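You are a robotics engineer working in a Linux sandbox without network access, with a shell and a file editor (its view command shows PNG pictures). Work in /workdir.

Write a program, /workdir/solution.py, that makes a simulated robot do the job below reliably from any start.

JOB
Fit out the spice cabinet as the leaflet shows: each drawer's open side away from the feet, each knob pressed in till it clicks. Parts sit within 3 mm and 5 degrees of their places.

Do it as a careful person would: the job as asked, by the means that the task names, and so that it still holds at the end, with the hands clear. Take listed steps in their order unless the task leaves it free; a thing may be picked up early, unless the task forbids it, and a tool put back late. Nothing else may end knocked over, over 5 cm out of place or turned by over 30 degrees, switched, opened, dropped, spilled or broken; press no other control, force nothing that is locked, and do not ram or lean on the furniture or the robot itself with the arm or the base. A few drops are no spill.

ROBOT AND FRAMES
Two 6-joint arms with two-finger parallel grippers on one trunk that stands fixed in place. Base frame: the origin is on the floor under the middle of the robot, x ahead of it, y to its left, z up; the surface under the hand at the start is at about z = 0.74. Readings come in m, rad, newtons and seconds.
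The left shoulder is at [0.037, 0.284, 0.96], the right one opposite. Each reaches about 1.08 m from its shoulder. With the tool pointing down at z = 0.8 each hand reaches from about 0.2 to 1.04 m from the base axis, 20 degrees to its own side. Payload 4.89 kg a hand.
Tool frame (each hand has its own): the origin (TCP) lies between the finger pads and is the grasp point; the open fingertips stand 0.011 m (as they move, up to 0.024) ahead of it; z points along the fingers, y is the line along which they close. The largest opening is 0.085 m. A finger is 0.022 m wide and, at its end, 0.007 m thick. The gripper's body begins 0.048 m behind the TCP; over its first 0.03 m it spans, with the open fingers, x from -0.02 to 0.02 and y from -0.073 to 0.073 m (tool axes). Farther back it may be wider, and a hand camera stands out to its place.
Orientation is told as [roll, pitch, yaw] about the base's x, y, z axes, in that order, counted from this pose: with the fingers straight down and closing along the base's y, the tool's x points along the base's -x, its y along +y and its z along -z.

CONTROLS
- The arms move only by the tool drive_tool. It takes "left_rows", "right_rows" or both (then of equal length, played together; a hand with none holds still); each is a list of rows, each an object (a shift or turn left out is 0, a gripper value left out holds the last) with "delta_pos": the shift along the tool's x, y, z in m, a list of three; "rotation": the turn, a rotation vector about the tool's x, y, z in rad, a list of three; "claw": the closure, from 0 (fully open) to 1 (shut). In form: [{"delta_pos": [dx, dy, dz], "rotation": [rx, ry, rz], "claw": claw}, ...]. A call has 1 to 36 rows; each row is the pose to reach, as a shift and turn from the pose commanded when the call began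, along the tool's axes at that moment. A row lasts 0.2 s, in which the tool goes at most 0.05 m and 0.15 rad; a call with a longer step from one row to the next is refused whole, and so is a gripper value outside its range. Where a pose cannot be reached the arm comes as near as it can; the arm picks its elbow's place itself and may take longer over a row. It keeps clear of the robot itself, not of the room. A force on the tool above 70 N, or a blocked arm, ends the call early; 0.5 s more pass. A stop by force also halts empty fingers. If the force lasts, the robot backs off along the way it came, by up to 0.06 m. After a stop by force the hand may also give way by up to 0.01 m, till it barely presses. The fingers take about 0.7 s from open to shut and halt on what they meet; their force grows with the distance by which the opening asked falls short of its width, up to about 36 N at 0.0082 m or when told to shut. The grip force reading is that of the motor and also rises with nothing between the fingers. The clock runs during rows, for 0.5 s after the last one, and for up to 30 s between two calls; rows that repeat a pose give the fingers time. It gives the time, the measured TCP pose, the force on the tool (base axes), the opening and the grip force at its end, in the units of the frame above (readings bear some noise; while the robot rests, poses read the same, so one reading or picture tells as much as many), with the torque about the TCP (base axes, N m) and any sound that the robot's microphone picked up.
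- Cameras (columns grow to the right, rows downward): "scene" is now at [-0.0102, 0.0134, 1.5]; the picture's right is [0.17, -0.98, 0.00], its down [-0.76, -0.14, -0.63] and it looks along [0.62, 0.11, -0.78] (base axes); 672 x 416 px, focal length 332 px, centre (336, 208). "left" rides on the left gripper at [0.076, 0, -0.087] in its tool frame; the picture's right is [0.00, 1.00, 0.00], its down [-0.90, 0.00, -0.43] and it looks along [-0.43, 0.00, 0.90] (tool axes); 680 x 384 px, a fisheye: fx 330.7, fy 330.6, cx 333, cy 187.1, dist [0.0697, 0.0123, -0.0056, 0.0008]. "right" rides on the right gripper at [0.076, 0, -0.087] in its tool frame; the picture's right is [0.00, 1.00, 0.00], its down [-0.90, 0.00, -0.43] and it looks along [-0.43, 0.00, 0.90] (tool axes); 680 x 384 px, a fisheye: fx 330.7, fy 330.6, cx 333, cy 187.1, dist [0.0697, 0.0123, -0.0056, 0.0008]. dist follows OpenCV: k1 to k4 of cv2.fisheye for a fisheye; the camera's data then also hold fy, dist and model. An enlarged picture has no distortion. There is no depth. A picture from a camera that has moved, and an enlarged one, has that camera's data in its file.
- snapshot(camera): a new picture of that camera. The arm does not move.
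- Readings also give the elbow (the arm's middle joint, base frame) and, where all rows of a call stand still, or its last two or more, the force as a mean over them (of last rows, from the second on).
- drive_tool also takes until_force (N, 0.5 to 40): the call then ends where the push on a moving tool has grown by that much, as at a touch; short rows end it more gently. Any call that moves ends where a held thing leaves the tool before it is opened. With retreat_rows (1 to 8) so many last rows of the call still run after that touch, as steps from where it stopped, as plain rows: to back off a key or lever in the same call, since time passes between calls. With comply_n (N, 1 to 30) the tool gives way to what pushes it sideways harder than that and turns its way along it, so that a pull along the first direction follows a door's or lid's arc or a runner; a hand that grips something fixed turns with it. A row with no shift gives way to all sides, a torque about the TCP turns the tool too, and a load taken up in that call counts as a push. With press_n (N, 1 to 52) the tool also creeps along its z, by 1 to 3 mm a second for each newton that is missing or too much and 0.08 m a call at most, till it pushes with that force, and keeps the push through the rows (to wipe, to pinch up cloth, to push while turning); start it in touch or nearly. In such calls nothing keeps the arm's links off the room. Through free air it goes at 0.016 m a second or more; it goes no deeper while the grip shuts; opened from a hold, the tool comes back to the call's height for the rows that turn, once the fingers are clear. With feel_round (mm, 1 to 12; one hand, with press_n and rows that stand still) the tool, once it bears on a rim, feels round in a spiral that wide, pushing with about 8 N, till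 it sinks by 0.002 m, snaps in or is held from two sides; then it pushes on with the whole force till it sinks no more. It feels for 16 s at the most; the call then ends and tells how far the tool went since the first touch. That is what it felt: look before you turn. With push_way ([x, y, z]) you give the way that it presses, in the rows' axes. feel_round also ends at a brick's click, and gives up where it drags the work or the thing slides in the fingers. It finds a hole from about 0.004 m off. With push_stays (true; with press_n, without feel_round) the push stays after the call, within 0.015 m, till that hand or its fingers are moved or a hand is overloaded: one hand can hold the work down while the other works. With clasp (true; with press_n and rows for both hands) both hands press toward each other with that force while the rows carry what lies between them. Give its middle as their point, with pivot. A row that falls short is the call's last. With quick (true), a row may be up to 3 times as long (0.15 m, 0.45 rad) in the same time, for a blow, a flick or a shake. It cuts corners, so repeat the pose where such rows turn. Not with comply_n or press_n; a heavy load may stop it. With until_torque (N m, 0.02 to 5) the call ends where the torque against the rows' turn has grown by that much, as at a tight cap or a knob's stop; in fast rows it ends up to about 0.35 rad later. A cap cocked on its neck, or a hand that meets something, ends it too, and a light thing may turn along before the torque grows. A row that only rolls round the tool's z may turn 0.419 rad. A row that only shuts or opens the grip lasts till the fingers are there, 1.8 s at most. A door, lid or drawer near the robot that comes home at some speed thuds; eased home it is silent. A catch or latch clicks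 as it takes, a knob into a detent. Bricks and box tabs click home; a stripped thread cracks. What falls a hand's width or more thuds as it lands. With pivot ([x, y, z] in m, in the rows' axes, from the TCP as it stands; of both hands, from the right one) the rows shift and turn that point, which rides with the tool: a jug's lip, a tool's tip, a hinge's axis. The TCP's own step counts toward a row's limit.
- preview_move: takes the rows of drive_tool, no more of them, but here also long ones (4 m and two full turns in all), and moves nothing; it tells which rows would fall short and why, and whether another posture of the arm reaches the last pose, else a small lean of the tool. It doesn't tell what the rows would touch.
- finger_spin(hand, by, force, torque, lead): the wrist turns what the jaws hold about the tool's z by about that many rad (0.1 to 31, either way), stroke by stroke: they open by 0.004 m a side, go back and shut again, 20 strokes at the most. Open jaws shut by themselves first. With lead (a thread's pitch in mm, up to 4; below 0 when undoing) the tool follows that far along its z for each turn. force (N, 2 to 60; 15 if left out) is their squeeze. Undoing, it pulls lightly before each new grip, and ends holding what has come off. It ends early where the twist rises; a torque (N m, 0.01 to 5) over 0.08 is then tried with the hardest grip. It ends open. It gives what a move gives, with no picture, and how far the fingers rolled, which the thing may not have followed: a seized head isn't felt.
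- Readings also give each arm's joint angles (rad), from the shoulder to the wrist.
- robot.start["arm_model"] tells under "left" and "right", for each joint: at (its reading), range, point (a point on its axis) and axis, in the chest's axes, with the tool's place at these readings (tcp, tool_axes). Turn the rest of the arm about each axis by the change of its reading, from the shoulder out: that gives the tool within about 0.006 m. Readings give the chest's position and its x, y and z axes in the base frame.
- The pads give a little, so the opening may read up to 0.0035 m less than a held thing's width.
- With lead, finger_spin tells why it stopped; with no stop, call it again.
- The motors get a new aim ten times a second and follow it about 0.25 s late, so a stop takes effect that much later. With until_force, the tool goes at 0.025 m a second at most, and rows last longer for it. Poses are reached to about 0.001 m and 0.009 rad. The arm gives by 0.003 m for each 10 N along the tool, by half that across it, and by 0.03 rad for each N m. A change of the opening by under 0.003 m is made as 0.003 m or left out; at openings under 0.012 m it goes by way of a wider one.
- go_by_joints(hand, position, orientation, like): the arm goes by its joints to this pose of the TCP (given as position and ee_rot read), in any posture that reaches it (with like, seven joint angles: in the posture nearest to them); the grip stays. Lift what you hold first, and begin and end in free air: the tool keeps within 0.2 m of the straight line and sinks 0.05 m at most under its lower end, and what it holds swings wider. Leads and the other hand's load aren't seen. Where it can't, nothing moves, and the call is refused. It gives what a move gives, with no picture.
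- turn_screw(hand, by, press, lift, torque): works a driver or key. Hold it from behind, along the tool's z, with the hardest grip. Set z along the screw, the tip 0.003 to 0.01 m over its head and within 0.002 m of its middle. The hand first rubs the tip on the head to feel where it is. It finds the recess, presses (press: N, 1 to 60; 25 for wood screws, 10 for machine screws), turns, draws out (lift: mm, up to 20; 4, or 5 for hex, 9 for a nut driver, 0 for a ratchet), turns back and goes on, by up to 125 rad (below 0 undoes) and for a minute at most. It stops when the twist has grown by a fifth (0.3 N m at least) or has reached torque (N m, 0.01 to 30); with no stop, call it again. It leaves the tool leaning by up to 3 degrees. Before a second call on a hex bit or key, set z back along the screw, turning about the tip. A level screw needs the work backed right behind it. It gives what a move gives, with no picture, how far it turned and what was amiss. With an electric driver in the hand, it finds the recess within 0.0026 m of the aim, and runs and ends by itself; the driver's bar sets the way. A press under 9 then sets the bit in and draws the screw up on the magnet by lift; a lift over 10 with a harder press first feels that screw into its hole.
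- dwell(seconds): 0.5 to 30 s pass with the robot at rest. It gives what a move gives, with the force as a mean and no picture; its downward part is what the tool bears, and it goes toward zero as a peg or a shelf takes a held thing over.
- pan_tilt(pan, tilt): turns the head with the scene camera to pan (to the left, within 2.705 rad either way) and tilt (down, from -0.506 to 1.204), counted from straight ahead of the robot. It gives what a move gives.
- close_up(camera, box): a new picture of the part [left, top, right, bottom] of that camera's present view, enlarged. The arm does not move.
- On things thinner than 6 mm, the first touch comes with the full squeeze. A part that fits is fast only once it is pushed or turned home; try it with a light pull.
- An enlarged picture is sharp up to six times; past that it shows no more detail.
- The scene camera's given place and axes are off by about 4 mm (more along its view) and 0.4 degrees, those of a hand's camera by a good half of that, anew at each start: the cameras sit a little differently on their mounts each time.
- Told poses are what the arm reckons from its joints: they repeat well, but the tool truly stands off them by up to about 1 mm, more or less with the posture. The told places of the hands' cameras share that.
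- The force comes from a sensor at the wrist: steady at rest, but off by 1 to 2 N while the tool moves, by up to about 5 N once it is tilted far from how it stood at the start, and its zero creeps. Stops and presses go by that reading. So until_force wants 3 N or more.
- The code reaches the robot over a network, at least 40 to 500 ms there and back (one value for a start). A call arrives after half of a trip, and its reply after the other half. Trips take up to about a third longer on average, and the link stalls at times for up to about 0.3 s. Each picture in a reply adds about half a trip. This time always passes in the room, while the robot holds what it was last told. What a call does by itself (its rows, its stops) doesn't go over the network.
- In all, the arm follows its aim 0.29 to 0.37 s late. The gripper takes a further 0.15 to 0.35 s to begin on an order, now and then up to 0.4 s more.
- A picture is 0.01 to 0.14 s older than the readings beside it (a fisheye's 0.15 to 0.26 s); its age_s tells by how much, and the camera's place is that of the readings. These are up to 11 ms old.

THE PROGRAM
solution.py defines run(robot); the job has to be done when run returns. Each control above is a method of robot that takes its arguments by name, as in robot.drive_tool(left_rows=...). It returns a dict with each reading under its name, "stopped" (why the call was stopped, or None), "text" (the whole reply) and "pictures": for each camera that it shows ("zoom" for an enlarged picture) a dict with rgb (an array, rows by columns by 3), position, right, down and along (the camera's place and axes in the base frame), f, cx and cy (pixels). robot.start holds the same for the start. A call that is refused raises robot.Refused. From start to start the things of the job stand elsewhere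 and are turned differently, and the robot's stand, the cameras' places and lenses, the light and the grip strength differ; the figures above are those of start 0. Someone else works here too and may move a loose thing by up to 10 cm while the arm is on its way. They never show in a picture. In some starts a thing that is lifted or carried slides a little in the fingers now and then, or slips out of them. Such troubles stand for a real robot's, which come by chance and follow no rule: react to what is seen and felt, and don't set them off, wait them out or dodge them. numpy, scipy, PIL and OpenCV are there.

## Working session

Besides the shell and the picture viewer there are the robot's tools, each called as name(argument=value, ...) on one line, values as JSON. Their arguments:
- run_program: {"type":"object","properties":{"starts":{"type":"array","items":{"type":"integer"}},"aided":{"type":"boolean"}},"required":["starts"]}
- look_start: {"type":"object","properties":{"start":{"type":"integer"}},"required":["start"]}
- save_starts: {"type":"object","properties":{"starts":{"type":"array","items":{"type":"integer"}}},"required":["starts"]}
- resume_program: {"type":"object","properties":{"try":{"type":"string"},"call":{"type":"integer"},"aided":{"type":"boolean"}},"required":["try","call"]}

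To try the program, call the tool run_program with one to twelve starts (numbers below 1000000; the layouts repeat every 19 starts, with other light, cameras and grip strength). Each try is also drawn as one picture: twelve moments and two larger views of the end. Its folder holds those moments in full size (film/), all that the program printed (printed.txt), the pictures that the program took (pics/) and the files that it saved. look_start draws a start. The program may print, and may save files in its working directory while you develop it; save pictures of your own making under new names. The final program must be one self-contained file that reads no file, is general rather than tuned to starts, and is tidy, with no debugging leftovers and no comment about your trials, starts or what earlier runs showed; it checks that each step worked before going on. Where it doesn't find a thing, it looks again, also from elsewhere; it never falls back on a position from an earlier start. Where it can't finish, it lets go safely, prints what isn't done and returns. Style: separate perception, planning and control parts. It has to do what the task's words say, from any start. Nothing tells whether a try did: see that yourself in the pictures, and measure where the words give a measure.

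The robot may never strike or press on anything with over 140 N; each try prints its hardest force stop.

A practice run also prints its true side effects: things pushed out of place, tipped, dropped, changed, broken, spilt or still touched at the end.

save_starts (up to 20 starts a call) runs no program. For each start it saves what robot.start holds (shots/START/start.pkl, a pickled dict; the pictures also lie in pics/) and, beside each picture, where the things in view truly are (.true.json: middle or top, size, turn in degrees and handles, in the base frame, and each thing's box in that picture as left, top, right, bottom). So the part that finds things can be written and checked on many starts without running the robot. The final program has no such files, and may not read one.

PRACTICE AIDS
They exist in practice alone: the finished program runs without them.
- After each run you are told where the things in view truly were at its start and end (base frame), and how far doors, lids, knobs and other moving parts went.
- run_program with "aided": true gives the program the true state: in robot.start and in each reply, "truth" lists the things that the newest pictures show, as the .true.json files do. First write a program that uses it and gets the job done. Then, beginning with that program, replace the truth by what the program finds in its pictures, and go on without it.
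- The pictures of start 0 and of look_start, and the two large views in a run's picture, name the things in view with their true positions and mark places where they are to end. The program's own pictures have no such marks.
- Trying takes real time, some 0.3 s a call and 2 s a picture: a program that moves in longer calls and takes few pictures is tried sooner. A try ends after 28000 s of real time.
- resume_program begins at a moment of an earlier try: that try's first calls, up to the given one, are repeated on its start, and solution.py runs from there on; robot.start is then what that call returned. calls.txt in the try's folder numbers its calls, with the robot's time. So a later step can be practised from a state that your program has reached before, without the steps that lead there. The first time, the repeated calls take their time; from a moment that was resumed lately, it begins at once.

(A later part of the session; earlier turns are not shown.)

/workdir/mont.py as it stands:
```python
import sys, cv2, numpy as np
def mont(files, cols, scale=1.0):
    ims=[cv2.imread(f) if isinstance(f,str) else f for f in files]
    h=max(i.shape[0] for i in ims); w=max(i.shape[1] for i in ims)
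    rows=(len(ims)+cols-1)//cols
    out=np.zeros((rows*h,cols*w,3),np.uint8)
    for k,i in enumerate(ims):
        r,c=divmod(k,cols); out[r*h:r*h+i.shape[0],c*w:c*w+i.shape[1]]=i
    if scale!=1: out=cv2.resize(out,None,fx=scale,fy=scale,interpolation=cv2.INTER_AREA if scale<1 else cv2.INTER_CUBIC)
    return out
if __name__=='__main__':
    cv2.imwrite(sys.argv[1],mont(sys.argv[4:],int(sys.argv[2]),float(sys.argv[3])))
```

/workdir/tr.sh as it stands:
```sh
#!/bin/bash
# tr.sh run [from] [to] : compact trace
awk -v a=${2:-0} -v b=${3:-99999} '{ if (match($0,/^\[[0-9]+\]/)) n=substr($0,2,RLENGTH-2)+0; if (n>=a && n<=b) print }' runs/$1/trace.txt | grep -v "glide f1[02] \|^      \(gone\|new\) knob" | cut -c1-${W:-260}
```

```bash
cd /workdir && W=200 ./tr.sh 017_start4 | head -150
```

```text
[49]  update 61s 
      new long drawer [478.0,305.0,787.0] tilt3.8 b0.96 ~long spice d e[-1.0,1.1,-0.3] tilt0 dyaw-0.7 
      new medium drawer [627.0,342.0,786.0] tilt0.6 b0.87 ~medium spice e[1.7,2.0,-0.7] tilt0 dyaw179.8 
      new medium drawer [614.0,219.0,787.0] tilt1.5 b0.73 ~medium spice e[2.5,1.4,0.5] tilt0 dyaw-179.2 
      new small drawer [726.0,274.0,788.0] tilt0.7 b0.81 ~small spice  e[1.5,-0.7,1.1] tilt0 dyaw-0.8 
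      new small drawer [808.0,78.0,781.0] tilt14.5 b0.89 ~small spice  e[-0.2,-0.3,-3.0] tilt15 dyaw-1.0 
      new small drawer [727.0,369.0,786.0] tilt2.2 b0.76 ~small spice  e[2.5,0.8,-0.7] tilt0 dyaw179.7 
      new partition [594.0,-204.0,784.0] tilt0.3 b0.75 ~partition e[-1.4,0.8,-0.0] tilt0 dyaw0.6 
      new one-groove shelf [677.0,-275.0,778.0] tilt1.0 b0.87 ~one-groove s e[1.8,-0.2,-6.2] tilt0 dyaw-0.1 
      new partition [595.0,-273.0,781.0] tilt1.8 b0.87 ~partition e[0.2,1.8,-3.4] tilt0 dyaw179.3 
      new one-groove shelf [739.0,-274.0,783.0] tilt2.2 b0.89 ~three-groove e[3.7,0.9,-0.7] tilt0 dyaw-179.7 
      new partition [598.0,-344.0,781.0] tilt0.8 b0.85 ~partition e[2.7,1.0,-3.2] tilt0 dyaw-0.7 
[49] bearings [631.0,0.2,824.9] ['[-0.6,-0.1,-1.2]', '[0.6,0.1,1.2]'] ['mat', 'leaflet', 'rack', 'holder', 'holder', 'holder', 'holder', 'holder']
[49] ATTEMPT one-groove shelf [603.0,0.3,824.9] cpu66
[53]  update 4s 
[53]  refine True three-groove shelf [737.0,-274.0,785.0] tilt1.7 b0.86 ~three-groove e[1.7,0.9,0.6] tilt0 dyaw-0.1
[53] ATTEMPT one-groove shelf [603.0,0.3,824.9] cpu71
[57]  update 5s 
[57]  refine True one-groove shelf [675.0,-274.0,784.0] tilt0.9 b0.91 ~one-groove s e[0.1,0.7,0.2] tilt0 dyaw0.1
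[57]  take right c0.0 w10 pick1(cam+0.0) place0 rel0.0
[62]    taken gap9.9 refit [1.9,0.1,-0.3][-0.2,0.6,0.3] off [-0.2,0.0,0.5][0.0,0.2,0.0]
[62]    will drop at row 12 of 13
[64]    ! drive_tool TEST the held thing left the tool ['TEST the held thing left the tool'] []
[64] MISHAP in insert the one-groove shelf has slipped
[64]  RECOVER
[64]  UNLOAD
[67]    in_hand [0.1,-0.9,12.9][-0.2,-1.0,-0.2] one-groove shelf [544.0,260.0,795.0] tilt1.3 b0.94 ~one-groove s e[0.6,2.4,1.5] tilt1 dyaw0.1 ['0.94']
[69]    glide f4 left [-0.0,0.2,4.1] F [-0.1  0.   0.9]
[71]    put down one-groove shelf [542.0,260.0,786.0] tilt0.2 b1.00 ~one-groove s e[-1.4,2.2,-8.0] tilt1 dyaw0.1
[72]  TAKE_STOCK
[73]  LOOK_ROUND [542.0,260.0,786.0]
[83]  update 9s
[83] ATTEMPT one-groove shelf [602.9,0.2,824.9] cpu87
[87]  update 1s
[87]  refine True one-groove shelf [542.0,258.0,783.0] tilt0.5 b0.89 ~one-groove s e[1.9,-0.1,-0.7] tilt0 dyaw-0.3
[87]  take left c0.2 w10 pick0(cam-0.0) place0 rel0.0
[92]    taken gap9.9 refit [-0.9,-0.1,0.3][0.1,-0.3,-0.2] off [0.5,0.0,0.3][0.0,-0.0,0.0]
[97]    align left [0.8,0.3,-0.2][-0.0,-0.0,0.2] sup1.00 n 122
[97]    align scene [-0.2,0.0,0.2][0.0,-0.0,0.0] sup0.98 n 209
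[97]    in_hand [-0.2,-0.6,5.8][0.5,-0.3,0.3] one-groove shelf [603.0,1.0,869.0] tilt0.5 b0.75 ~one-groove s e[1.4,-0.3,-0.1] tilt0 dyaw-0.1 ['0.75', '0.97']
[101]    align left [0.6,0.6,0.2][0.0,-0.0,0.3] sup1.00 n 127
[101]    align scene [-0.2,0.0,0.2][0.0,-0.0,0.0] sup0.99 n 209
[101]    in_hand [0.7,-0.3,0.5][0.1,0.1,0.2] one-groove shelf [603.0,1.0,875.0] tilt0.1 b0.67 ~one-groove s e[1.3,0.6,0.5] tilt1 dyaw-0.2 ['0.67', '0.97']
[118]    feel True 15 ..-1>0.2,0.1,0.4 ..-1>0.1,0.0,0.4 ..-1>0.8,-0.1,0.3 ..-1>0.9,-0.0,0.6 ..-1>0.6,0.3,0.7 ..-1>0.3,0.4,0.5 ..-1>0.2,0.4,0.4 ..-1>0.5,0.2,0.2 ..-1>0.3,-0.0,-0.1 ..-1>0.7,-0.2,-0.2 ..
[125]    pressed -0.3
[127]    inspect one-groove shelf [602.0,0.0,790.0] tilt0.0 b0.95 ~one-groove s e[0.1,0.4,-0.1] tilt0 dyaw-0.5 [-1.0,0.1,-0.0][0.0,-0.0,-0.5]
[127] ATTEMPT three-groove shelf [659.2,0.2,824.9] cpu89
[133]  update 3s 
[133]  refine True three-groove shelf [736.0,-273.0,782.0] tilt0.8 b0.89 ~three-groove e[0.9,2.2,-1.5] tilt0 dyaw0.1
[133]  take right c0.0 w10 pick1(cam+0.0) place0 rel0.0
[139]    taken gap9.9 refit [1.3,-1.1,-0.3][-0.1,0.4,0.2] off [0.6,0.0,0.3][0.0,0.2,0.0]
[139]    will drop at row 10 of 15
[141]    ! drive_tool TEST the held thing left the tool ['TEST the held thing left the tool'] []
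[141] MISHAP in insert the three-groove shelf has slipped
[141]  RECOVER
[141]  UNLOAD
[146]    in_hand [1.8,-0.5,-9.6][-0.3,-14.4,-0.0] three-groove shelf [700.0,-279.0,820.0] tilt13.6 b0.84 ['0.84']
[148]    glide f4 left [-0.1,0.1,3.6] F [ 0.1 -0.2  1. ]
[150]    put down three-groove shelf [699.0,-281.0,785.0] tilt0.2 b1.00
[151]  TAKE_STOCK
[152]  LOOK_ROUND [699.0,-281.0,785.0]
[160]  update 8s 
      gone one-groove shelf [704.0,-277.0,785.0] tilt0.9 b0.40 
      new three-groove shelf [757.0,-224.0,784.0] tilt0.8 b0.91 ~three-groove e[0.9,0.9,0.1] tilt0 dyaw-0.0 
[160] ATTEMPT three-groove shelf [659.2,0.1,824.9] cpu102
[164]  update 2s
[164]  refine True three-groove shelf [756.0,-224.0,783.0] tilt0.8 b0.90 ~three-groove e[0.4,0.5,-0.8] tilt0 dyaw-0.1
[164]  take right c0.0 w10 pick1(cam-0.0) place0 rel0.0
[169]    taken gap9.9 refit [-0.6,1.1,0.2][-0.2,-0.3,0.2] off [0.4,0.0,-0.2][0.0,0.3,0.0]
[174]    align right [0.5,1.3,-0.1][-0.0,-0.0,-0.3] sup0.98 n 86
[174]    align scene [-0.2,0.0,0.0][-0.0,0.0,0.0] sup0.94 n 170
[174]    in_hand [1.5,-1.5,0.2][0.5,-0.0,-0.2] three-groove shelf [661.0,-1.0,875.0] tilt0.5 b0.89 ~three-groove e[2.5,0.1,-0.8] tilt0 dyaw-0.2 ['0.89', '0.97']
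[190]    feel True 15 ..-1>0.2,0.1,0.2 ..-1>0.4,0.3,0.1 ..-1>0.3,0.4,0.1 ..-1>0.6,0.3,0.1 ..-1>0.3,0.1,0.2 ..-1>0.2,0.1,0.4 ..-1>0.9,0.3,0.7 ..-1>0.8,0.4,1.6 ..-1>1.0,-0.0,0.7 ..-1>0.6,0.3,0.5 ..-1>0.
[197]    pressed 1.0
[200]    glide f25 left [0.0,0.2,12.8] F [-0.1  0.5  2. ]
[201]    pressed 0.8
[203]    inspect three-groove shelf [658.0,-2.0,790.0] tilt0.1 b0.99 ~three-groove e[-0.4,-1.6,-0.1] tilt0 dyaw-0.1 [-1.8,-1.9,0.0][-0.1,-0.0,0.1]
[203] ATTEMPT partition [631.4,0.3,824.9] cpu105
[207]  update 4s 
[207]  refine True partition [596.0,-347.0,786.0] tilt0.1 b0.83 ~partition e[1.4,-2.4,1.8] tilt0 dyaw-1.8
[207]  take right c0.0 w6 pick0(cam+0.0) place0 rel0.0
[212]    taken gap6.1 refit [-2.4,1.4,-0.2][0.2,-0.5,1.6] off [0.6,0.0,0.5][0.0,0.2,0.0]
[212]    will drop at row 2 of 14
[214]    ! drive_tool TEST the held thing left the tool ['TEST the held thing left the tool'] []
[214] MISHAP in insert the partition has slipped
[214]  RECOVER
[214]  UNLOAD
[216]  TAKE_STOCK
[217]  LOOK_ROUND [600.0,-288.0,875.0]
[225]  update 13s 
      new partition [597.0,-294.0,784.0] tilt141.1 b0.79 ~partition e[-0.4,3.3,6.1] tilt36 dyaw0.2 
[225]    UNKNOWN partition [597.0,-297.0,778.0] tilt 36 yaw -90.0
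[225] ATTEMPT partition [631.2,0.2,824.9] cpu123
[229]  update 2s 
[229]  refine True partition [593.0,-206.0,786.0] tilt1.7 b0.96 ~partition e[-1.6,-0.6,1.8] tilt0 dyaw-0.1
[229]  take right c0.0 w6 pick2(cam-0.0) place0 rel0.0
[234]    taken gap6.1 refit [-0.4,-0.2,-0.2][0.2,-0.5,0.2] off [-0.1,0.0,0.0][0.0,-0.1,0.0]
[238]    align right [1.8,0.8,0.0][-0.0,0.0,-0.4] sup0.97 n 168
[238]    align scene [-0.1,0.1,0.0][0.0,0.0,-0.0] sup0.96 n 253
[238]    in_hand [-0.2,-1.3,-0.4][-0.3,0.2,-0.3] partition [633.0,-0.0,876.0] tilt0.4 b0.90 ~partition e[0.0,-0.3,1.6] tilt2 dyaw0.2 ['0.90', '1.00']
[255]    feel True 15 ..-1>-0.2,0.2,0.2 ..-1>-0.1,0.4,0.1 ..-1>-0.3,0.3,0.3 ..-1>0.2,0.4,0.8 ..-1>0.1,0.2,0.6 ..-1>0.1,-0.1,0.7 ..-1>0.2,0.1,0.6 ..-1>0.2,0.2,0.6 ..-1>0.4,1.0,0.3 ..-1>0.2,0.3,0.8 ..-1
[262]    pressed 0.7
[264]    inspect partition [630.0,-1.0,790.0] tilt0.1 b0.96 ~partition e[1.0,-1.0,-0.1] tilt0 dyaw-0.3 [-1.4,-1.3,-0.0][-0.1,-0.0,-0.1]
[264] ATTEMPT partition [687.2,-31.9,824.9] cpu127
[268]  update 2s 
[268]  refine True partition [596.0,-273.0,781.0] tilt7.2 b0.84 ~partition e[0.5,-1.9,-2.7] tilt8 dyaw-179.3
[268]  take right c5.0 w51 pick7(cam-0.1) place0 rel30.0
[274]    taken gap50.9 refit [-0.7,2.1,2.1][-0.5,-0.8,-0.2] off [0.0,0.0,0.2][-0.0,-0.1,0.0]
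[274]    will drop at row 4 of 12
[276]    ! drive_tool TEST the held thing left the tool ['TEST the held thing left the tool'] []
[276] MISHAP in insert the partition has slipped
[276]  RECOVER
[276]  UNLOAD
[278]  TAKE_STOCK
[279]  LOOK_ROUND [631.0,-195.0,875.0]
[287]  update 24s 
      gone partition [597.0,-291.0,771.0] tilt129.7 b0.56 ~partition e[-0.2,-4.4,6.9] tilt69 dyaw0.0 
      new partition [598.0,-286.0,762.0] tilt70.3 b0.88 ~partition e[0.5,1.5,-1.7] tilt69 dyaw-179.8 
      new partition [688.0,-192.0,774.0] tilt88.6 b0.72 ~partition e[1.1,0.8,-0.1] tilt90 dyaw-164.6 
[287] ATTEMPT partition [687.2,-31.9,824.9] cpu154
[291]  update 2s
[291]  refine True partition [688.0,-192.0,776.0] tilt89.9 b0.86 ~partition e[0.7,0.9,1.6] tilt90 dyaw-107.2
[291]  take right c7.7 w6 pick30(cam-0.5) place60 rel44.0
[298]    taken gap6.1 refit [-1.2,-1.9,-0.9][-0.2,0.1,0.4] off [-0.5,0.0,-0.2][-0.0,-0.1,0.0]
[303]    align right [-0.7,0.1,-0.5][0.0,0.0,-0.1] sup1.00 n 39
[303]    align scene [0.0,0.1,0.0][-0.0,-0.0,0.0] sup0.97 n 75
[303]    in_hand [-4.4,-0.8,2.4][-0.1,-0.1,-0.1] partition [686.0,-31.0,870.0] tilt179.6 b0.98 ~partition e[0.2,0.9,4.8] tilt177 dyaw-0.2 ['0.98', '0.00']
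[307]    align right [-0.6,0.4,-0.5][0.0,0.0,-0.1] sup0.94 n 36
[307]    align scene [0.1,-0.0,0.0][-0.0,-0.0,0.0] sup0.97 n 75
[307]    in_hand [-1.9,0.3,0.9][-0.0,-0.1,0.1] partition [687.0,-32.0,872.0] tilt179.9 b0.98 ~partition e[0.3,1.0,1.5] tilt177 dyaw-0.1 ['0.98', '0.00']
[323]    feel True 15 ..-1>-0.2,0.4,-0.3 ..-1>-0.6,0.4,-0.1 ..-1>-0.6,0.6,-0.0 ..-1>-0.3,1.3,2.5 ..-1>-0.5,1.8,0.4 .+1-1>-0.1,0.3,0.5 ..-1>-0.1,0.7,0.5 ..-1>-0.2,0.3,0.6 ..-1>-0.3,0.3,0.6 ..-1>0.0,0.1
[331]    pressed 0.9
[333]    inspect partition [688.0,-33.0,790.0] tilt0.0 b0.87 ~partition e[1.4,-0.7,-0.1] tilt180 dyaw-179.8 [1.0,-0.8,0.0][0.0,0.0,0.2]
[333] ATTEMPT partition [687.4,32.2,824.9] cpu158
[337]  update 2s
[337]  refine True partition [597.0,-290.0,764.0] tilt69.3 b0.86 ~partition e[0.5,-2.9,-0.5] tilt70 dyaw178.5
[337]  take right c6.0 w51 pick39(cam+0.6) place30 rel37.0
[343]    taken gap50.9 refit [0.6,1.3,1.1][0.2,1.4,0.5] off [0.1,0.0,0.4][0.0,-0.0,-0.0]
[343]    will drop at row 16 of 23
[345]    ! drive_tool TEST the held thing left the tool ['TEST the held thing left the tool'] []
[345] MISHAP in insert the partition has slipped
[345]  RECOVER
[345]  UNLOAD
[347]  TAKE_STOCK
[353]    inspect None 
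[353]  LOOK_ROUND [688.0,8.0,871.0]
[361]    traced 1s None
[361]  update 20s 
      gone small drawer [810.0,77.0,783.0] tilt14.5 b0.76 ~small spice  e[2.0,-0.5,-1.2] tilt15 dyaw-0.0 
      new small drawer [810.0,78.0,783.0] tilt15.3 b0.78 ~small spice  e[2.1,-0.5,-1.2] tilt15 dyaw-0.0 
```

View /workdir/runs/017_start4/film.png

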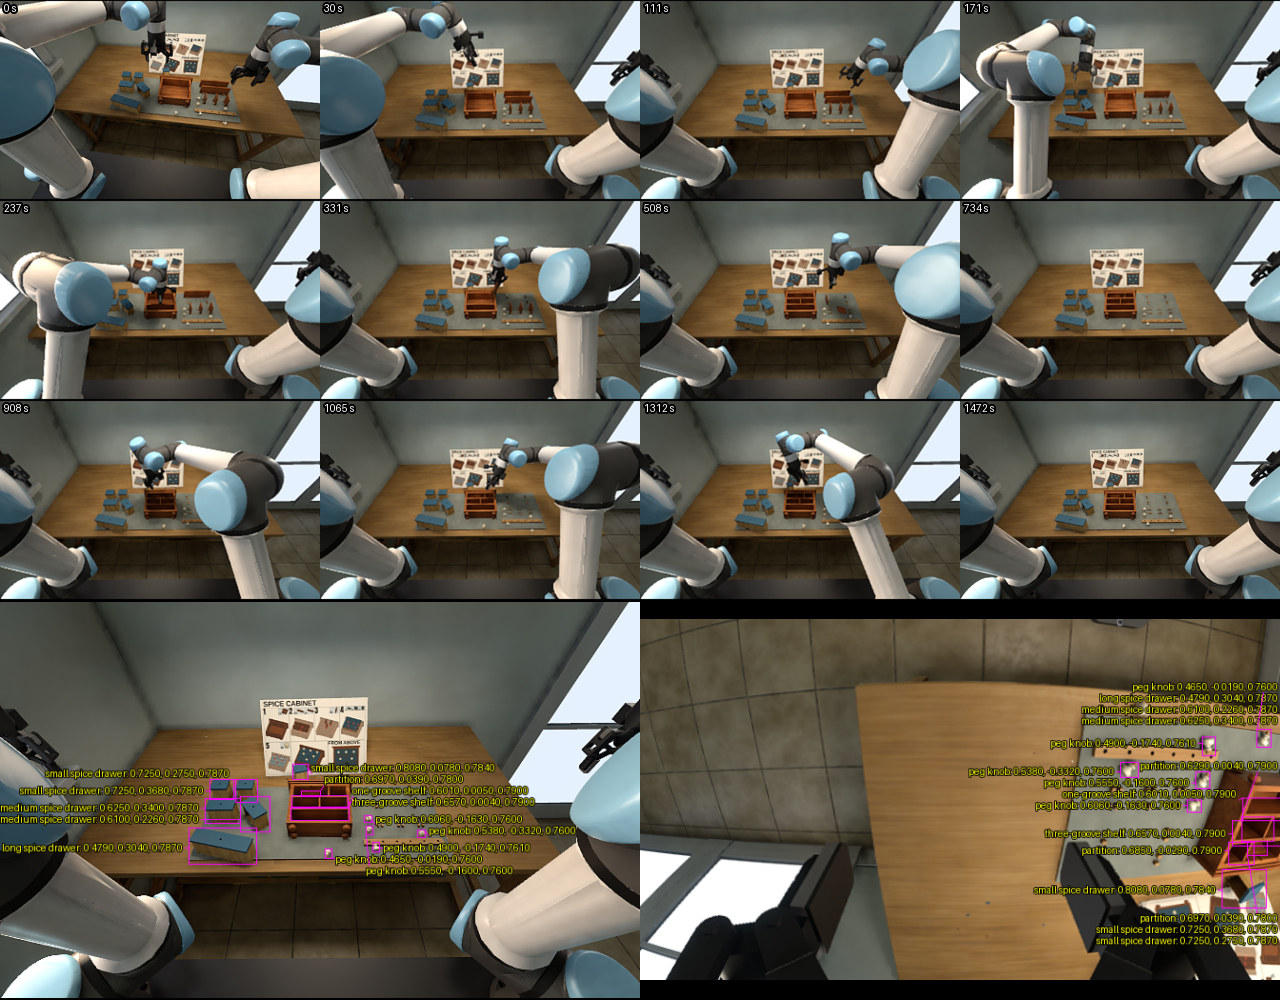

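```bash
cd /workdir && W=190 ./tr.sh 017_start4 361 | grep -v "small drawer\|medium drawer" | head -70; echo ------; W=190 ./tr.sh 017_start10 50 | grep -v "align\|small drawer\|medium drawer" | head -120
```

```text
[361]    traced 1s None
[361]  update 20s 
[361]    UNKNOWN partition [697.0,37.0,780.0] tilt 90 yaw -180.0
[361] ATTEMPT partition [687.4,32.0,824.9] cpu182
[361]  SEARCH
[378]    traced 3s None
[378]  update 22s 
[378]  LOOK_ROUND [632.0,133.0,792.0]
[387]    traced 2s None
[387]  update 4s
[387]    UNKNOWN partition [697.0,37.0,780.0] tilt 90 yaw -180.0
[387]    UNKNOWN long spice drawer [479.0,304.0,787.0] tilt 0 yaw -103.0
[387] ATTEMPT partition [687.4,32.0,824.9] cpu208
[387]  SEARCH
[404]    traced 3s partition [644.0,41.0,840.0] tilt90.3 b0.71
[404]  update 35s 
      new partition [644.0,41.0,840.0] tilt90.3 b0.71
[404] ATTEMPT partition [687.4,32.0,824.9] cpu244
[409]  update 1s 
[409]  refine True partition [648.0,42.0,852.0] tilt91.0 b0.78
[409]  take right c4.9 w6 pick62(cam+0.4) place45 rel23.0
[411] MISHAP in take the right arm has no clear way
[411]  RECOVER
[411]  TAKE_STOCK
[412]  LOOK_ROUND [644.0,41.0,840.0]
[420]    traced 2s None
[420]  update 12s 
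      gone partition [644.0,35.0,845.0] tilt96.4 b0.55 
[420]    UNKNOWN partition [697.0,37.0,780.0] tilt 90 yaw -180.0
[420] ATTEMPT partition [687.5,32.1,824.9] cpu259
[420]  SEARCH
[437]    traced 4s partition [687.0,-4.0,767.0] tilt91.4 b0.71
[437]  update 19s 
      new partition [687.0,-4.0,767.0] tilt91.4 b0.71
[437] ATTEMPT partition [687.5,32.1,824.9] cpu279
[442]  update 0s 
      gone partition [686.0,-12.0,769.0] tilt90.9 b0.40
[442] MISHAP in attempt the partition is not where it was seen
[442]  RECOVER
[443]  TAKE_STOCK
[444]  LOOK_ROUND [687.0,-4.0,767.0]
[453]    traced 2s None
[453]  update 13s 
[453]    UNKNOWN partition [697.0,37.0,780.0] tilt 90 yaw -180.0
[453] ATTEMPT partition [687.3,32.1,824.9] cpu292
[453]  SEARCH
[471]    traced 3s None
[471]  update 20s 
[471]  LOOK_ROUND [632.0,-17.0,792.0]
[479]    traced 2s None
[479]  update 13s 
[479]    UNKNOWN partition [697.0,37.0,780.0] tilt 90 yaw -180.0
[479] ATTEMPT partition [687.3,32.1,824.9] cpu326
[479]  SEARCH
[499]    traced 5s partition [630.0,-39.0,828.0] tilt90.7 b0.74
[499]  update 18s 
      new partition [630.0,-39.0,828.0] tilt90.7 b0.74
[499] ATTEMPT partition [687.3,32.1,824.9] cpu345
[503]  update 1s
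[503]  refine True partition [628.0,-36.0,827.0] tilt90.2 b0.80
[503]  take right c5.1 w70 pick5(cam-0.1) place15 rel2.0
[510] MISHAP in take the fingers did not get hold of the partition
[510]  RECOVER
[511]  TAKE_STOCK
[512]    carcass True [-0.8,3.7,-0.0][0.0,0.0,-1.0] sup0.99
[512]  LOOK_ROUND [628.0,-36.0,827.0]
[520]    traced 1s None
[520]  update 9s 
[520]    UNKNOWN partition [697.0,39.0,780.0] tilt 90 yaw 179.0
[520] ATTEMPT partition [687.1,34.9,824.9] cpu356
------
[53]    traced 2s partition [583.0,-58.0,803.0] tilt89.7 b0.71
[53]  update 43s 
      new long drawer [457.0,282.0,785.0] tilt0.8 b0.88 ~long spice d e[-1.0,-1.4,-1.5] tilt0 dyaw-0.5 
      new one-groove shelf [574.0,-325.0,782.0] tilt0.7 b0.91 ~one-groove s e[-1.0,0.2,-2.2] tilt0 dyaw0.4 
      new partition [493.0,-256.0,783.0] tilt0.8 b0.62 ~partition e[-1.8,-0.6,-0.9] tilt0 dyaw-179.5 
      new one-groove shelf [634.0,-323.0,782.0] tilt0.6 b0.91 ~three-groove e[-0.8,2.1,-2.0] tilt0 dyaw-179.6 
      new partition [491.0,-325.0,784.0] tilt2.2 b0.77 ~partition e[-3.6,0.0,-0.0] tilt0 dyaw-0.0 
      new partition [497.0,-395.0,788.0] tilt2.2 b0.69 ~partition e[2.2,-0.0,3.5] tilt0 dyaw0.4 
      new partition [583.0,-58.0,803.0] tilt89.7 b0.71
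[53] bearings [529.3,-49.3,823.8] ['[0.9,-0.0,-0.9]', '[-0.9,0.0,0.9]'] ['mat', 'leaflet', 'rack', 'holder', 'holder', 'holder', 'holder', 'holder']
[53] ATTEMPT one-groove shelf [501.3,-49.4,823.8] cpu48
[57]  update 7s 
[57]  refine True one-groove shelf [574.0,-325.0,784.0] tilt0.7 b0.91 ~one-groove s e[-0.7,-0.3,0.2] tilt0 dyaw0.4
[57]  take right c0.0 w10 pick1(cam-0.0) place0 rel0.0
[62]    taken gap10.0 refit [1.9,0.1,-0.2][-0.1,0.6,0.3] off [-0.2,0.0,0.1][0.0,-0.1,0.0]
[62]    will drop at row 1 of 12
[64]    ! drive_tool TEST the held thing left the tool ['TEST the held thing left the tool'] []
[64] MISHAP in insert the one-groove shelf has slipped
[64]  RECOVER
[64]  UNLOAD
[66]  TAKE_STOCK
[67]  LOOK_ROUND [561.0,-270.0,844.0]
[75]  update 18s 
      gone partition [588.0,-59.0,801.0] tilt89.7 b0.52 
      new one-groove shelf [599.0,-296.0,776.0] tilt116.7 b0.92 ~one-groove s e[-1.5,-0.4,-0.6] tilt63 dyaw-0.1 
[75] ATTEMPT one-groove shelf [501.4,-49.4,823.8] cpu74
[79]  update 1s
[79]  refine True one-groove shelf [600.0,-296.0,776.0] tilt117.6 b0.85 ~one-groove s e[-0.6,0.0,-0.9] tilt63 dyaw0.4
[79] MISHAP in stage there is no way to take the one-groove shelf
[79]  RECOVER
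[80]  TAKE_STOCK
[81]  LOOK_ROUND [599.0,-296.0,776.0]
[89]  update 4s 
[89] ATTEMPT one-groove shelf [501.4,-49.4,823.8] cpu82
[93]  update 2s
[93]  refine True three-groove shelf [637.0,-324.0,784.0] tilt5.1 b0.94 ~three-groove e[-0.7,0.9,-0.2] tilt6 dyaw0.2
[93] ATTEMPT one-groove shelf [501.4,-49.4,823.8] cpu84
[97]  update 1s
[97]  refine True three-groove shelf [637.0,-324.0,784.0] tilt5.1 b0.94 ~three-groove e[-0.9,1.2,-0.3] tilt6 dyaw0.2
[97] ATTEMPT one-groove shelf [501.4,-49.4,823.8] cpu85
[101]  update 1s
[101]  refine True one-groove shelf [600.0,-296.0,776.0] tilt117.7 b0.96 ~one-groove s e[-1.4,0.0,-0.6] tilt63 dyaw1.5
[101] MISHAP in stage there is no way to take the one-groove shelf
[101]  RECOVER
[102]  TAKE_STOCK
[103]  LOOK_ROUND [600.0,-295.0,776.0]
[111]  update 7s 
[111] ATTEMPT one-groove shelf [501.4,-49.4,823.8] cpu96
[115]  update 2s 
[115]  refine True one-groove shelf [600.0,-295.0,776.0] tilt117.7 b0.94 ~one-groove s e[-1.3,0.7,-0.6] tilt63 dyaw1.6
[115] MISHAP in stage there is no way to take the one-groove shelf
[115]  RECOVER
[116]  TAKE_STOCK
[117]  LOOK_ROUND [600.0,-295.0,777.0]
[125]  update 4s 
[125] ATTEMPT one-groove shelf [501.4,-49.4,823.8] cpu104
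[129]  update 2s 
[129]  refine True three-groove shelf [638.0,-324.0,784.0] tilt5.1 b0.92 ~three-groove e[-0.5,0.9,-0.2] tilt6 dyaw0.3
[129] ATTEMPT one-groove shelf [501.4,-49.4,823.8] cpu106
[133]  update 1s
[133]  refine True one-groove shelf [600.0,-296.0,777.0] tilt117.8 b0.92 ~one-groove s e[-1.5,0.4,-0.1] tilt63 dyaw1.0
[133] MISHAP in stage there is no way to take the one-groove shelf
[133]  RECOVER
[134]  TAKE_STOCK
[135]  LOOK_ROUND [600.0,-295.0,776.0]
[143]  update 15s 
[143] ATTEMPT three-groove shelf [557.4,-49.3,823.8] cpu125
[147]  update 3s 
[147]  refine True three-groove shelf [637.0,-325.0,783.0] tilt6.2 b0.95 ~three-groove e[-1.1,-0.1,-0.5] tilt6 dyaw0.5
[147]  take right c8.1 w10 pick17(cam+0.3) place15 rel8.0
[152]    taken gap10.0 refit [-1.5,-0.1,0.5][-0.3,-0.5,-0.1] off [0.5,0.0,0.1][0.0,0.2,0.0]
[152]    will drop at row 8 of 27
[154]    ! drive_tool TEST the held thing left the tool ['TEST the held thing left the tool'] []
[154] MISHAP in insert the three-groove shelf has slipped
[154]  RECOVER
[154]  UNLOAD
[155]  TAKE_STOCK
[156]  LOOK_ROUND [653.0,-375.0,1010.0]
[164]  update 13s 
      new three-groove shelf [655.0,-445.0,787.0] tilt0.9 b0.79 ~three-groove e[-0.2,-0.0,3.1] tilt0 dyaw-0.0 
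[164] ATTEMPT three-groove shelf [557.4,-49.3,823.8] cpu142
[168]  update 2s 
[168]  refine True three-groove shelf [655.0,-445.0,783.0] tilt0.7 b0.97 ~three-groove e[-0.4,0.4,-0.7] tilt0 dyaw-0.0
[168]  take right c0.0 w10 pick1(cam-0.0) place0 rel0.0
[173]    taken gap10.0 refit [-0.6,-0.2,0.1][0.6,-0.3,0.4] off [-0.1,0.0,-0.3][0.0,-0.1,0.0]
[178]    in_hand [-0.8,-0.8,-0.8][-0.4,-0.3,-0.4] three-groove shelf [557.0,-50.0,874.0] tilt0.7 b0.82 ~three-groove e[-1.8,-0.2,0.5] tilt0 dyaw-0.1 ['0.82', '0.83']
[200]    feel True 21 ..-1>0.4,-0.0,-0.5 ..-1>0.4,-0.1,-0.5 ..-1>0.6,-0.4,-0.2 ..-1>0.3,-0.1,0.0 ..-1>0.1,-1.0,1.1 ..-1>-0.0,-1.6,2.5 .-1-1>-0.2,-2.5,4.2 +1..>-1.9,-1.7,3.6 .+1.>-2.9,-4.2,4.
[207]    pressed 1.8
[210]    glide f25 left [0.8,0.4,13.9] F [-0.1  0.3  2.2]
[211]    pressed 1.9
[211] MISHAP in finish the three-groove shelf stands proud
[211]  RECOVER
[212]  TAKE_STOCK
[213]  LOOK_ROUND [558.0,-49.0,824.0]
[222]  update 6s 
[222] ATTEMPT three-groove shelf [557.5,-49.4,823.8] cpu152
[226]  update 2s
[226]  refine True three-groove shelf [557.0,-50.0,789.0] tilt0.4 b0.95 ~three-groove e[-0.9,0.9,-0.9] tilt0 dyaw-0.2
[226]  take right c0.0 w10 pick0(cam-0.0) place0 rel0.0
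[233]    taken gap10.0 refit [1.7,-0.4,-0.2][-0.1,0.5,0.7] off [-0.4,0.0,-0.0][0.0,-0.2,0.0]
[233] MISHAP in insert the right arm has no clear way
[233]  RECOVER
[233]  UNLOAD
[234] MISHAP in put_down the right arm has no clear way
[235]    glide f4 left [0.3,0.0,87.8] F [ 0.9 -0.1 -1.4]
[238]  TAKE_STOCK
[239]    carcass True [0.9,-0.2,0.0][-0.0,0.0,0.2] sup0.95
[242]    inspect three-groove shelf [558.0,-49.0,789.0] tilt0.0 b1.00 ~three-groove e[-0.6,2.1,-1.2] tilt0 dyaw0.1 [0.1,0.7,0.0][-0.0,0.0,-0.2]
[246]    pressed -0.1
[248]    inspect three-groove shelf [558.0,-49.0,789.0] tilt0.0 b1.00 ~three-groove e[-1.1,2.1,-1.1] tilt0 dyaw0.1 [-0.5,0.6,0.0][-0.0,-0.0,-0.3]
[248] ATTEMPT one-groove shelf [502.4,-49.8,823.8] cpu157
[253]  update 3s 
[253]  refine True one-groove shelf [603.0,-296.0,766.0] tilt90.1 b0.94 ~one-groove s e[-1.6,0.3,0.2] tilt90 dyaw77.6
[253]  take right c4.9 w70 pick45(cam+0.7) place45 rel0.0
[258]    taken gap70.0 refit [0.0,0.5,-0.6][-0.1,-0.4,-0.4] off [0.3,0.0,-0.5][0.0,-0.0,0.0]
[260]    in_hand [-0.1,-1.3,0.9][0.3,-0.3,-0.2] one-groove shelf [598.0,-328.0,869.0] tilt89.6 b0.98 ~one-groove s e[-2.8,-0.4,0.1] tilt90 dyaw129.3 ['0.98']
[262]    glide f4 left [0.5,-0.0,3.1] F [-0.2  0.5  1.8]
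[264]    put down one-groove shelf [600.0,-329.0,846.0] tilt89.9 b1.00
[264] ATTEMPT one-groove shelf [502.4,-49.8,823.8] cpu161
[269]  update 1s
```

```bash
cd /workdir && W=170 ./tr.sh 017_start10 264 330| grep -v "align\|small drawer\|medium drawer\|RECOVER\|TAKE_STOCK\|update" | head -40; echo -----; W=170 ./tr.sh 017_start6 50 | grep -v "align\|small drawer\|medium drawer\|RECOVER\|TAKE_STOCK\|update\|TEST\|UNLOAD\|feel True 15\|taken" | head -150
```

```text
[264]    put down one-groove shelf [600.0,-329.0,846.0] tilt89.9 b1.00
[264] ATTEMPT one-groove shelf [502.4,-49.8,823.8] cpu161
[269]  refine True one-groove shelf [601.0,-329.0,845.0] tilt90.0 b0.85 ~one-groove s e[-0.5,0.9,0.2] tilt90 dyaw96.4
[269]  take right c4.1 w10 pick60(cam+0.9) place30 rel0.0
[275]    taken gap10.0 refit [-3.8,2.0,-0.2][0.3,0.2,-0.4] off [0.2,0.0,0.1][0.0,-0.0,-0.0]
[280]    in_hand [-1.4,-1.6,-2.2][-0.2,-0.4,-0.7] one-groove shelf [503.0,-51.0,876.0] tilt179.4 b0.74 ~one-groove s e[-0.3,1.0,-1.0] tilt1 dyaw0.6 ['0.74', '0.94']
[298]    feel True 16 ..-1>0.0,-0.0,-0.6 ..-1>0.0,0.2,-0.3 ..-1>-0.0,0.2,-0.3 ..-1>-0.4,0.3,-0.3 ..-1>-0.2,0.3,0.3 ..-1>0.2,0.3,1.3 ..-1>0.1,-0.2,2.6 ..-1>0.9,-1.0,4.2 +1
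[305]    pressed 1.9
[308]    glide f25 left [0.6,-0.5,13.7] F [0.7 0.  1.7]
[309]    pressed 1.7
[309] MISHAP in finish the one-groove shelf stands proud
[311]  LOOK_ROUND [502.0,-50.0,824.0]
[319] ATTEMPT one-groove shelf [502.6,-49.8,823.8] cpu169
[323]  refine True one-groove shelf [503.0,-51.0,790.0] tilt0.2 b0.91 ~one-groove s e[-0.4,-1.1,-0.2] tilt0 dyaw0.6
[323]  take right c0.0 w10 pick0(cam-0.0) place0 rel0.0
[328]    taken gap10.0 refit [1.5,0.9,0.1][-0.1,0.4,0.1] off [0.0,0.0,-0.4][-0.0,-0.1,0.0]
[328] MISHAP in insert the right arm has no clear way
[328]  UNLOAD
[329] MISHAP in put_down the right arm has no clear way
[330]    glide f4 left [0.5,0.0,87.3] F [-0.9  0.3 -1.3]
-----
      gone partition [543.0,-275.0,787.0] tilt177.2 b0.71 ~partition e[-1.9,-0.3,2.5] tilt0 dyaw1.4 
      new partition [546.0,-275.0,783.0] tilt0.8 b0.88 ~partition e[0.7,0.3,-1.4] tilt0 dyaw-0.5 
[53]  refine True one-groove shelf [625.0,-275.0,784.0] tilt0.9 b0.87 ~one-groove s e[0.1,0.4,-0.0] tilt0 dyaw0.8
[53]  take right c0.0 w10 pick1(cam-0.0) place0 rel0.0
[60]    will drop at row 2 of 12
[62] MISHAP in insert the one-groove shelf has slipped
[65]  LOOK_ROUND [610.0,-219.0,873.0]
[73]    traced 1s None
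      gone partition [545.0,-214.0,787.0] tilt2.1 b0.37 
      gone partition [550.0,-277.0,780.0] tilt4.2 b0.42 
      new one-groove shelf [578.0,-223.0,774.0] tilt51.2 b0.90 ~one-groove s e[-0.5,-0.7,-0.4] tilt52 dyaw0.6 
      new partition [494.0,-207.0,782.0] tilt79.1 b0.88 ~partition e[-0.0,-2.1,0.9] tilt78 dyaw5.6 
[73]    UNKNOWN partition [516.0,-274.0,791.0] tilt 41 yaw -90.0
[73] ATTEMPT one-groove shelf [551.7,0.4,823.6] cpu123
      new partition [517.0,-274.0,792.0] tilt40.4 b0.94 ~partition e[1.1,-0.1,0.8] tilt41 dyaw1.2
[79]  refine True one-groove shelf [578.0,-221.0,774.0] tilt51.4 b0.91 ~one-groove s e[-0.3,0.7,-0.5] tilt52 dyaw0.6
[79]  take right c4.9 w10 pick51(cam+0.0) place0 rel0.0
[79] MISHAP in take the right arm has no clear way
[81]  LOOK_ROUND [578.0,-223.0,774.0]
[89] ATTEMPT one-groove shelf [551.6,0.4,823.6] cpu140
[93]  refine True three-groove shelf [685.0,-274.0,784.0] tilt0.3 b0.84 ~three-groove e[0.4,0.6,-0.5] tilt0 dyaw0.8
[93] ATTEMPT one-groove shelf [551.6,0.4,823.6] cpu144
[97]  refine True one-groove shelf [578.0,-221.0,773.0] tilt50.9 b0.93 ~one-groove s e[-0.2,0.5,-0.7] tilt52 dyaw0.2
[97]  take right c4.9 w10 pick51(cam+0.0) place0 rel0.0
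[107]    in_hand [0.0,0.4,0.9][-0.6,0.3,-0.4] one-groove shelf [552.0,1.0,873.0] tilt0.9 b0.95 ~one-groove s e[-0.4,0.1,-1.3] tilt1 dyaw-0.2 ['0.95', '0.96']
[130]    pressed 1.6
[133]    glide f25 left [0.9,0.3,13.7] F [0.3 0.6 0.6]
[134]    pressed 1.7
[134] MISHAP in finish the one-groove shelf stands proud
[136]  LOOK_ROUND [552.0,0.0,824.0]
[144] ATTEMPT one-groove shelf [552.0,0.5,823.6] cpu155
[148]  refine True one-groove shelf [551.0,1.0,790.0] tilt0.5 b0.94 ~one-groove s e[-0.6,-0.3,0.0] tilt0 dyaw0.8
[148]  take left c0.0 w10 pick0(cam+0.0) place0 rel0.0
[156] MISHAP in insert the left arm has no clear way
[157] MISHAP in put_down the left arm has no clear way
[158]    glide f4 left [0.2,-0.1,68.6] F [ 0.  -0.6  0.6]
[162]    carcass True [-1.5,0.1,-0.0][0.0,0.0,-0.2] sup0.98
[164]    inspect one-groove shelf [550.0,1.0,789.0] tilt0.0 b0.96 ~one-groove s e[-1.5,0.3,-1.4] tilt0 dyaw-0.9 [-0.9,0.6,0.0][-0.0,-0.0,-0.7]
[168]    pressed 0.5
[170]    inspect one-groove shelf [550.0,1.0,789.0] tilt0.0 b0.99 ~one-groove s e[-1.4,-0.1,-1.4] tilt0 dyaw-1.1 [-0.8,0.2,0.0][0.0,-0.0,-0.9]
[170] ATTEMPT three-groove shelf [606.5,0.5,823.6] cpu159
[176]  refine True three-groove shelf [685.0,-274.0,784.0] tilt0.6 b0.86 ~three-groove e[-0.2,1.2,-0.4] tilt0 dyaw0.8
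[176]  take right c0.0 w10 pick1(cam-0.0) place0 rel0.0
[181]    will drop at row 2 of 15
[183] MISHAP in insert the three-groove shelf has slipped
[186]  LOOK_ROUND [668.0,-251.0,874.0]
      gone partition [493.0,-208.0,781.0] tilt79.5 b0.73 ~partition e[-1.3,-2.7,-0.2] tilt78 dyaw-1.7 
      gone partition [516.0,-275.0,794.0] tilt41.1 b0.59 
      new one-groove shelf [688.0,-274.0,790.0] tilt8.7 b0.93 ~three-groove e[0.3,-0.9,-0.8] tilt9 dyaw-179.5 
      new partition [492.0,-208.0,784.0] tilt73.3 b0.76 ~partition e[-1.9,-2.7,3.0] tilt78 dyaw-0.5 
      new partition [493.0,-277.0,784.0] tilt102.9 b0.92 ~partition e[0.5,-2.4,2.8] tilt77 dyaw4.5 
[194] ATTEMPT three-groove shelf [606.4,0.5,823.6] cpu185
[198]  refine True three-groove shelf [688.0,-273.0,791.0] tilt9.1 b0.89 ~three-groove e[-0.3,0.2,-0.0] tilt9 dyaw0.6
[198]  take right c0.0 w10 pick9(cam+0.1) place0 rel0.0
[208]    in_hand [-0.6,-1.1,2.0][0.3,-0.3,-0.6] three-groove shelf [607.0,0.0,871.0] tilt0.4 b0.82 ~three-groove e[0.4,0.2,-1.5] tilt0 dyaw-0.1 ['0.82', '0.93']
[231]    pressed 1.4
[234]    glide f25 left [0.6,-0.0,13.5] F [0.2 0.7 1.4]
[235]    pressed 1.5
[237]    inspect three-groove shelf [607.0,0.0,789.0] tilt0.0 b0.98 ~three-groove e[0.7,0.4,-1.4] tilt0 dyaw0.4 [0.1,-0.3,0.0][0.0,0.0,0.6]
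[237] ATTEMPT partition [578.6,0.7,823.6] cpu189
[241]  refine True partition [545.0,-345.0,786.0] tilt0.5 b0.85 ~partition e[-0.2,0.2,2.2] tilt0 dyaw-177.5
[241]  take right c0.0 w6 pick1(cam-0.0) place0 rel0.0
[246]    will drop at row 9 of 15
[248] MISHAP in insert the partition has slipped
[251]  LOOK_ROUND [579.0,-110.0,873.0]
      new partition [624.0,-149.0,753.0] tilt89.6 b0.96 ~partition e[-0.2,2.1,1.1] tilt90 dyaw-97.1 
[259] ATTEMPT partition [578.4,0.5,823.6] cpu206
[263]  refine True partition [493.0,-275.0,782.0] tilt102.1 b0.89 ~partition e[0.1,-0.5,0.6] tilt78 dyaw3.5
[263]  take right c3.7 w6 pick57(cam+0.8) place45 rel17.0
[274]    in_hand [-0.3,-1.0,-0.4][0.0,-0.2,-0.3] partition [578.0,2.0,873.0] tilt0.4 b0.75 ~partition e[-0.7,1.8,1.1] tilt180 dyaw-179.7 ['0.75', '0.00']
[295]    feel True 18 ..-1>-0.2,0.2,0.2 ..-1>-0.1,0.2,0.2 ..-1>-0.3,0.5,1.2 ..-1>-0.0,0.4,3.2 ..-1>-0.0,0.1,5.4 +1..>-1.4,0.3,6.8 .+1.>-1.8,0.9,2.8 -1..>-0.4,0.5,-0.1 ..-
[302]    pressed 1.6
[305]    glide f25 left [0.8,0.9,13.4] F [0.  0.5 1.9]
[306]    pressed 1.4
[308]    inspect partition [578.0,0.0,789.0] tilt0.0 b0.96 ~partition e[-1.4,0.4,-1.4] tilt180 dyaw0.1 [-0.8,-0.1,0.0][0.0,-0.0,0.4]
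[308] ATTEMPT partition [634.2,-31.8,823.6] cpu211
[312]  refine True partition [495.0,-205.0,783.0] tilt77.6 b0.86 ~partition e[0.6,0.0,1.5] tilt78 dyaw-3.5
[312]  take right c4.4 w6 pick57(cam+0.8) place45 rel23.0
[318]    will drop at row 4 of 23
[320] MISHAP in insert the partition has slipped
[323]  LOOK_ROUND [517.0,-181.0,820.0]
      new partition [537.0,-179.0,774.0] tilt89.7 b0.86 ~partition e[-1.1,1.4,-0.4] tilt90 dyaw172.6 
[331] ATTEMPT partition [634.3,-31.6,823.6] cpu224
[336]  refine True partition [624.0,-150.0,753.0] tilt90.0 b0.90 ~partition e[0.3,0.6,0.8] tilt90 dyaw-82.8
[336]  take right c8.8 w70 pick61(cam+0.9) place60 rel2.0
[343]    in_hand [-0.2,-0.2,2.8][0.0,0.9,-0.1] partition [648.0,-277.0,774.0] tilt90.2 b0.99 ~partition e[-0.5,1.8,-1.0] tilt90 dyaw-101.4 ['0.99']
[347]    put down partition [649.0,-279.0,753.0] tilt89.7 b1.00
[347] ATTEMPT partition [634.3,-31.6,823.6] cpu226
[351]  refine True partition [649.0,-280.0,753.0] tilt89.9 b0.99 ~partition e[-0.6,0.8,0.6] tilt90 dyaw-94.6
[351]  take right c7.3 w51 pick45(cam-0.7) place45 rel44.0
[358]    ! drive_tool stopped in row 15 (right hand): the held thing left the tool; the commanded pose is now the measured one ['stopped in row 15 (right hand): the held 
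[358] MISHAP in insert the partition has slipped
[361]  LOOK_ROUND [604.0,-77.0,873.0]
[369]    traced 2s None
[369]    UNKNOWN partition [567.0,-120.0,782.0] tilt 160 yaw 90.0
[369] ATTEMPT partition [634.3,-31.6,823.6] cpu254
      new partition [567.0,-115.0,784.0] tilt5.2 b0.76 ~partition e[0.0,4.8,2.3] tilt160 dyaw173.9
[373]  refine True partition [538.0,-179.0,775.0] tilt90.2 b0.84 ~partition e[-0.4,0.6,0.9] tilt90 dyaw78.7
[373]  take right c1.3 w6 pick1(cam-0.0) place0 rel0.0
[380] MISHAP in put_down the partition has slipped
[381]    ! drive_tool stopped in row 1 (right hand): the held thing left the tool; the commanded pose is now the measured one ['stopped in row 1 (right hand): the held th
[383]  LOOK_ROUND [526.0,336.0,828.0]
      new partition [535.0,310.0,750.0] tilt89.1 b0.97 ~partition e[-1.3,-0.8,-1.8] tilt90 dyaw-174.9
[393] ATTEMPT partition [634.3,-31.6,823.6] cpu269
[398]  refine True partition [571.0,-104.0,782.0] tilt6.7 b0.56 ~partition e[3.6,16.2,-0.2] tilt160 dyaw176.5
[398] MISHAP in stage there is no way to take the partition
[400]  LOOK_ROUND [567.0,-115.0,784.0]
[408]    traced 2s None
      new partition [568.0,-114.0,792.0] tilt5.9 b0.64 ~partition e[0.7,5.9,10.4] tilt160 dyaw0.1
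[408]    UNKNOWN partition [567.0,-120.0,782.0] tilt 160 yaw 90.0
[408] ATTEMPT partition [634.4,-31.6,823.6] cpu296
      gone partition [571.0,-104.0,782.0] tilt6.7 b0.56 ~partition e[3.6,16.2,-0.2] tilt160 dyaw176.5
[412]  refine True partition [564.0,-107.0,790.0] tilt5.3 b0.41 ~partition e[-3.4,12.8,8.0] tilt160 dyaw0.9
[412] MISHAP in stage there is no way to take the partition
[414]  LOOK_ROUND [568.0,-114.0,792.0]
[423]    traced 1s None
[423]    UNKNOWN partition [567.0,-120.0,782.0] tilt 160 yaw 90.0
[423] ATTEMPT partition [634.4,-31.7,823.6] cpu331
[430]  refine True partition [536.0,311.0,751.0] tilt89.8 b0.91 ~partition e[0.4,-0.3,-0.6] tilt90 dyaw-175.2
[430]  take left c3.5 w51 pick1(cam-0.0) place0 rel2.0
[432] MISHAP in take the partition is no longer where it was
[434]  LOOK_ROUND [536.0,311.0,751.0]
      gone partition [548.0,311.0,749.0] tilt87.8 b0.00 
      new partition [513.0,371.0,751.0] tilt91.3 b0.91 ~partition e[-1.1,0.2,-0.9] tilt90 dyaw-162.1
[442] ATTEMPT partition [634.3,-31.6,823.6] cpu339
[447]  refine True partition [565.0,-103.0,789.0] tilt2.2 b0.78 ~partition e[-2.1,17.2,7.2] tilt160 dyaw-0.1
[447] MISHAP in stage there is no way to take the partition
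[449]  LOOK_ROUND [564.0,-105.0,790.0]
[459]    UNKNOWN partition [567.0,-120.0,782.0] tilt 160 yaw 90.0
[459] ATTEMPT partition [634.6,32.3,823.6] cpu365
[464]  refine True partition [515.0,370.0,753.0] tilt89.9 b0.91 ~partition e[0.7,-0.7,0.6] tilt90 dyaw-162.3
[464]  take left c8.0 w51 pick60(cam+0.9) place30 rel37.0
[471]    will drop at row 4 of 57
[473] MISHAP in insert the partition has slipped
[476]  LOOK_ROUND [486.0,388.0,909.0]
      new partition [493.0,407.0,752.0] tilt89.8 b0.98 ~partition e[0.2,-1.1,0.4] tilt90 dyaw-174.5
[484] ATTEMPT partition [634.6,32.4,823.6] cpu373
[488]  refine True partition [493.0,409.0,752.0] tilt90.0 b0.93 ~partition e[0.2,1.2,-0.1] tilt90 dyaw-174.7
[488]  take left c7.7 w51 pick30(cam-0.5) place60 rel44.0
[494]    ! drive_tool stopped in row 1 (left hand): the held thing left the tool; the commanded pose is now the measured one ['stopped in row 1 (left hand): the held thin
[494] MISHAP in insert the partition has slipped
[497]  LOOK_ROUND [492.0,408.0,789.0]
      new partition [501.0,398.0,751.0] tilt87.8 b0.90 ~partition e[-0.8,-1.6,-1.0] tilt90 dyaw-165.9
[505] ATTEMPT partition [634.6,32.4,823.6] cpu380
      gone partition [565.0,-103.0,787.0] tilt7.7 b0.53 ~partition e[-1.5,16.9,5.1] tilt160 dyaw0.5 
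      new one-groove shelf [578.0,-76.0,863.0] tilt51.2 b0.77
[510] MISHAP in attempt the partition is not where it was seen
[512]  LOOK_ROUND [566.0,-103.0,788.0]
[520]    traced 1s None
      gone one-groove shelf [572.0,-76.0,855.0] tilt50.0 b0.38
```

```bash
cd /workdir && export OMP_NUM_THREADS=1 && W=170 ./tr.sh 017_start11 200 | grep  "UNKNOWN\|traced\|refine\|MISHAP\|will drop" | head -24; python lg.py 017_start6 update:369
```

```text
[201]  refine True partition [496.0,-346.0,788.0] tilt3.0 b0.86 ~partition e[1.1,-1.1,3.5] tilt0 dyaw1.2
[207]    will drop at row 7 of 14
[209] MISHAP in insert the partition has slipped
[224]  refine True partition [495.0,-276.0,785.0] tilt1.3 b0.98 ~partition e[-0.1,-1.2,1.0] tilt0 dyaw-0.1
[267]  refine True partition [493.0,-203.0,787.0] tilt7.1 b0.73 ~partition e[-1.7,-1.5,3.1] tilt8 dyaw-179.3
[272]    will drop at row 6 of 10
[274] MISHAP in insert the partition has slipped
[285]    traced 1s None
[285]    UNKNOWN partition [579.0,-118.0,789.0] tilt 56 yaw -83.0
[289]  refine True partition [512.0,-142.0,753.0] tilt89.2 b0.99 ~partition e[-0.3,-0.2,1.0] tilt90 dyaw69.9
[337]  refine True partition [571.0,-113.0,792.0] tilt4.5 b0.61 ~partition e[-8.0,4.8,2.7] tilt57 dyaw-169.8
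[337] MISHAP in stage there is no way to take the partition
[347]    UNKNOWN partition [579.0,-118.0,789.0] tilt 57 yaw -83.0
[351] MISHAP in attempt the partition is not where it was seen
[361]    traced 1s None
[365]  refine True partition [569.0,-116.0,794.0] tilt5.7 b0.63 ~partition e[-10.4,1.5,5.2] tilt57 dyaw-173.8
[367] MISHAP in take the partition is no longer where it was
[377]    traced 1s None
[377]    UNKNOWN partition [579.0,-118.0,789.0] tilt 57 yaw -83.0
[381]  refine True partition [571.0,-115.0,791.0] tilt3.6 b0.71 ~partition e[-8.3,3.0,2.3] tilt57 dyaw-172.6
[381] MISHAP in stage there is no way to take the partition
[391]    traced 1s None
[391]    UNKNOWN partition [579.0,-118.0,789.0] tilt 57 yaw -83.0
[395] MISHAP in attempt the partition is not where it was seen
```

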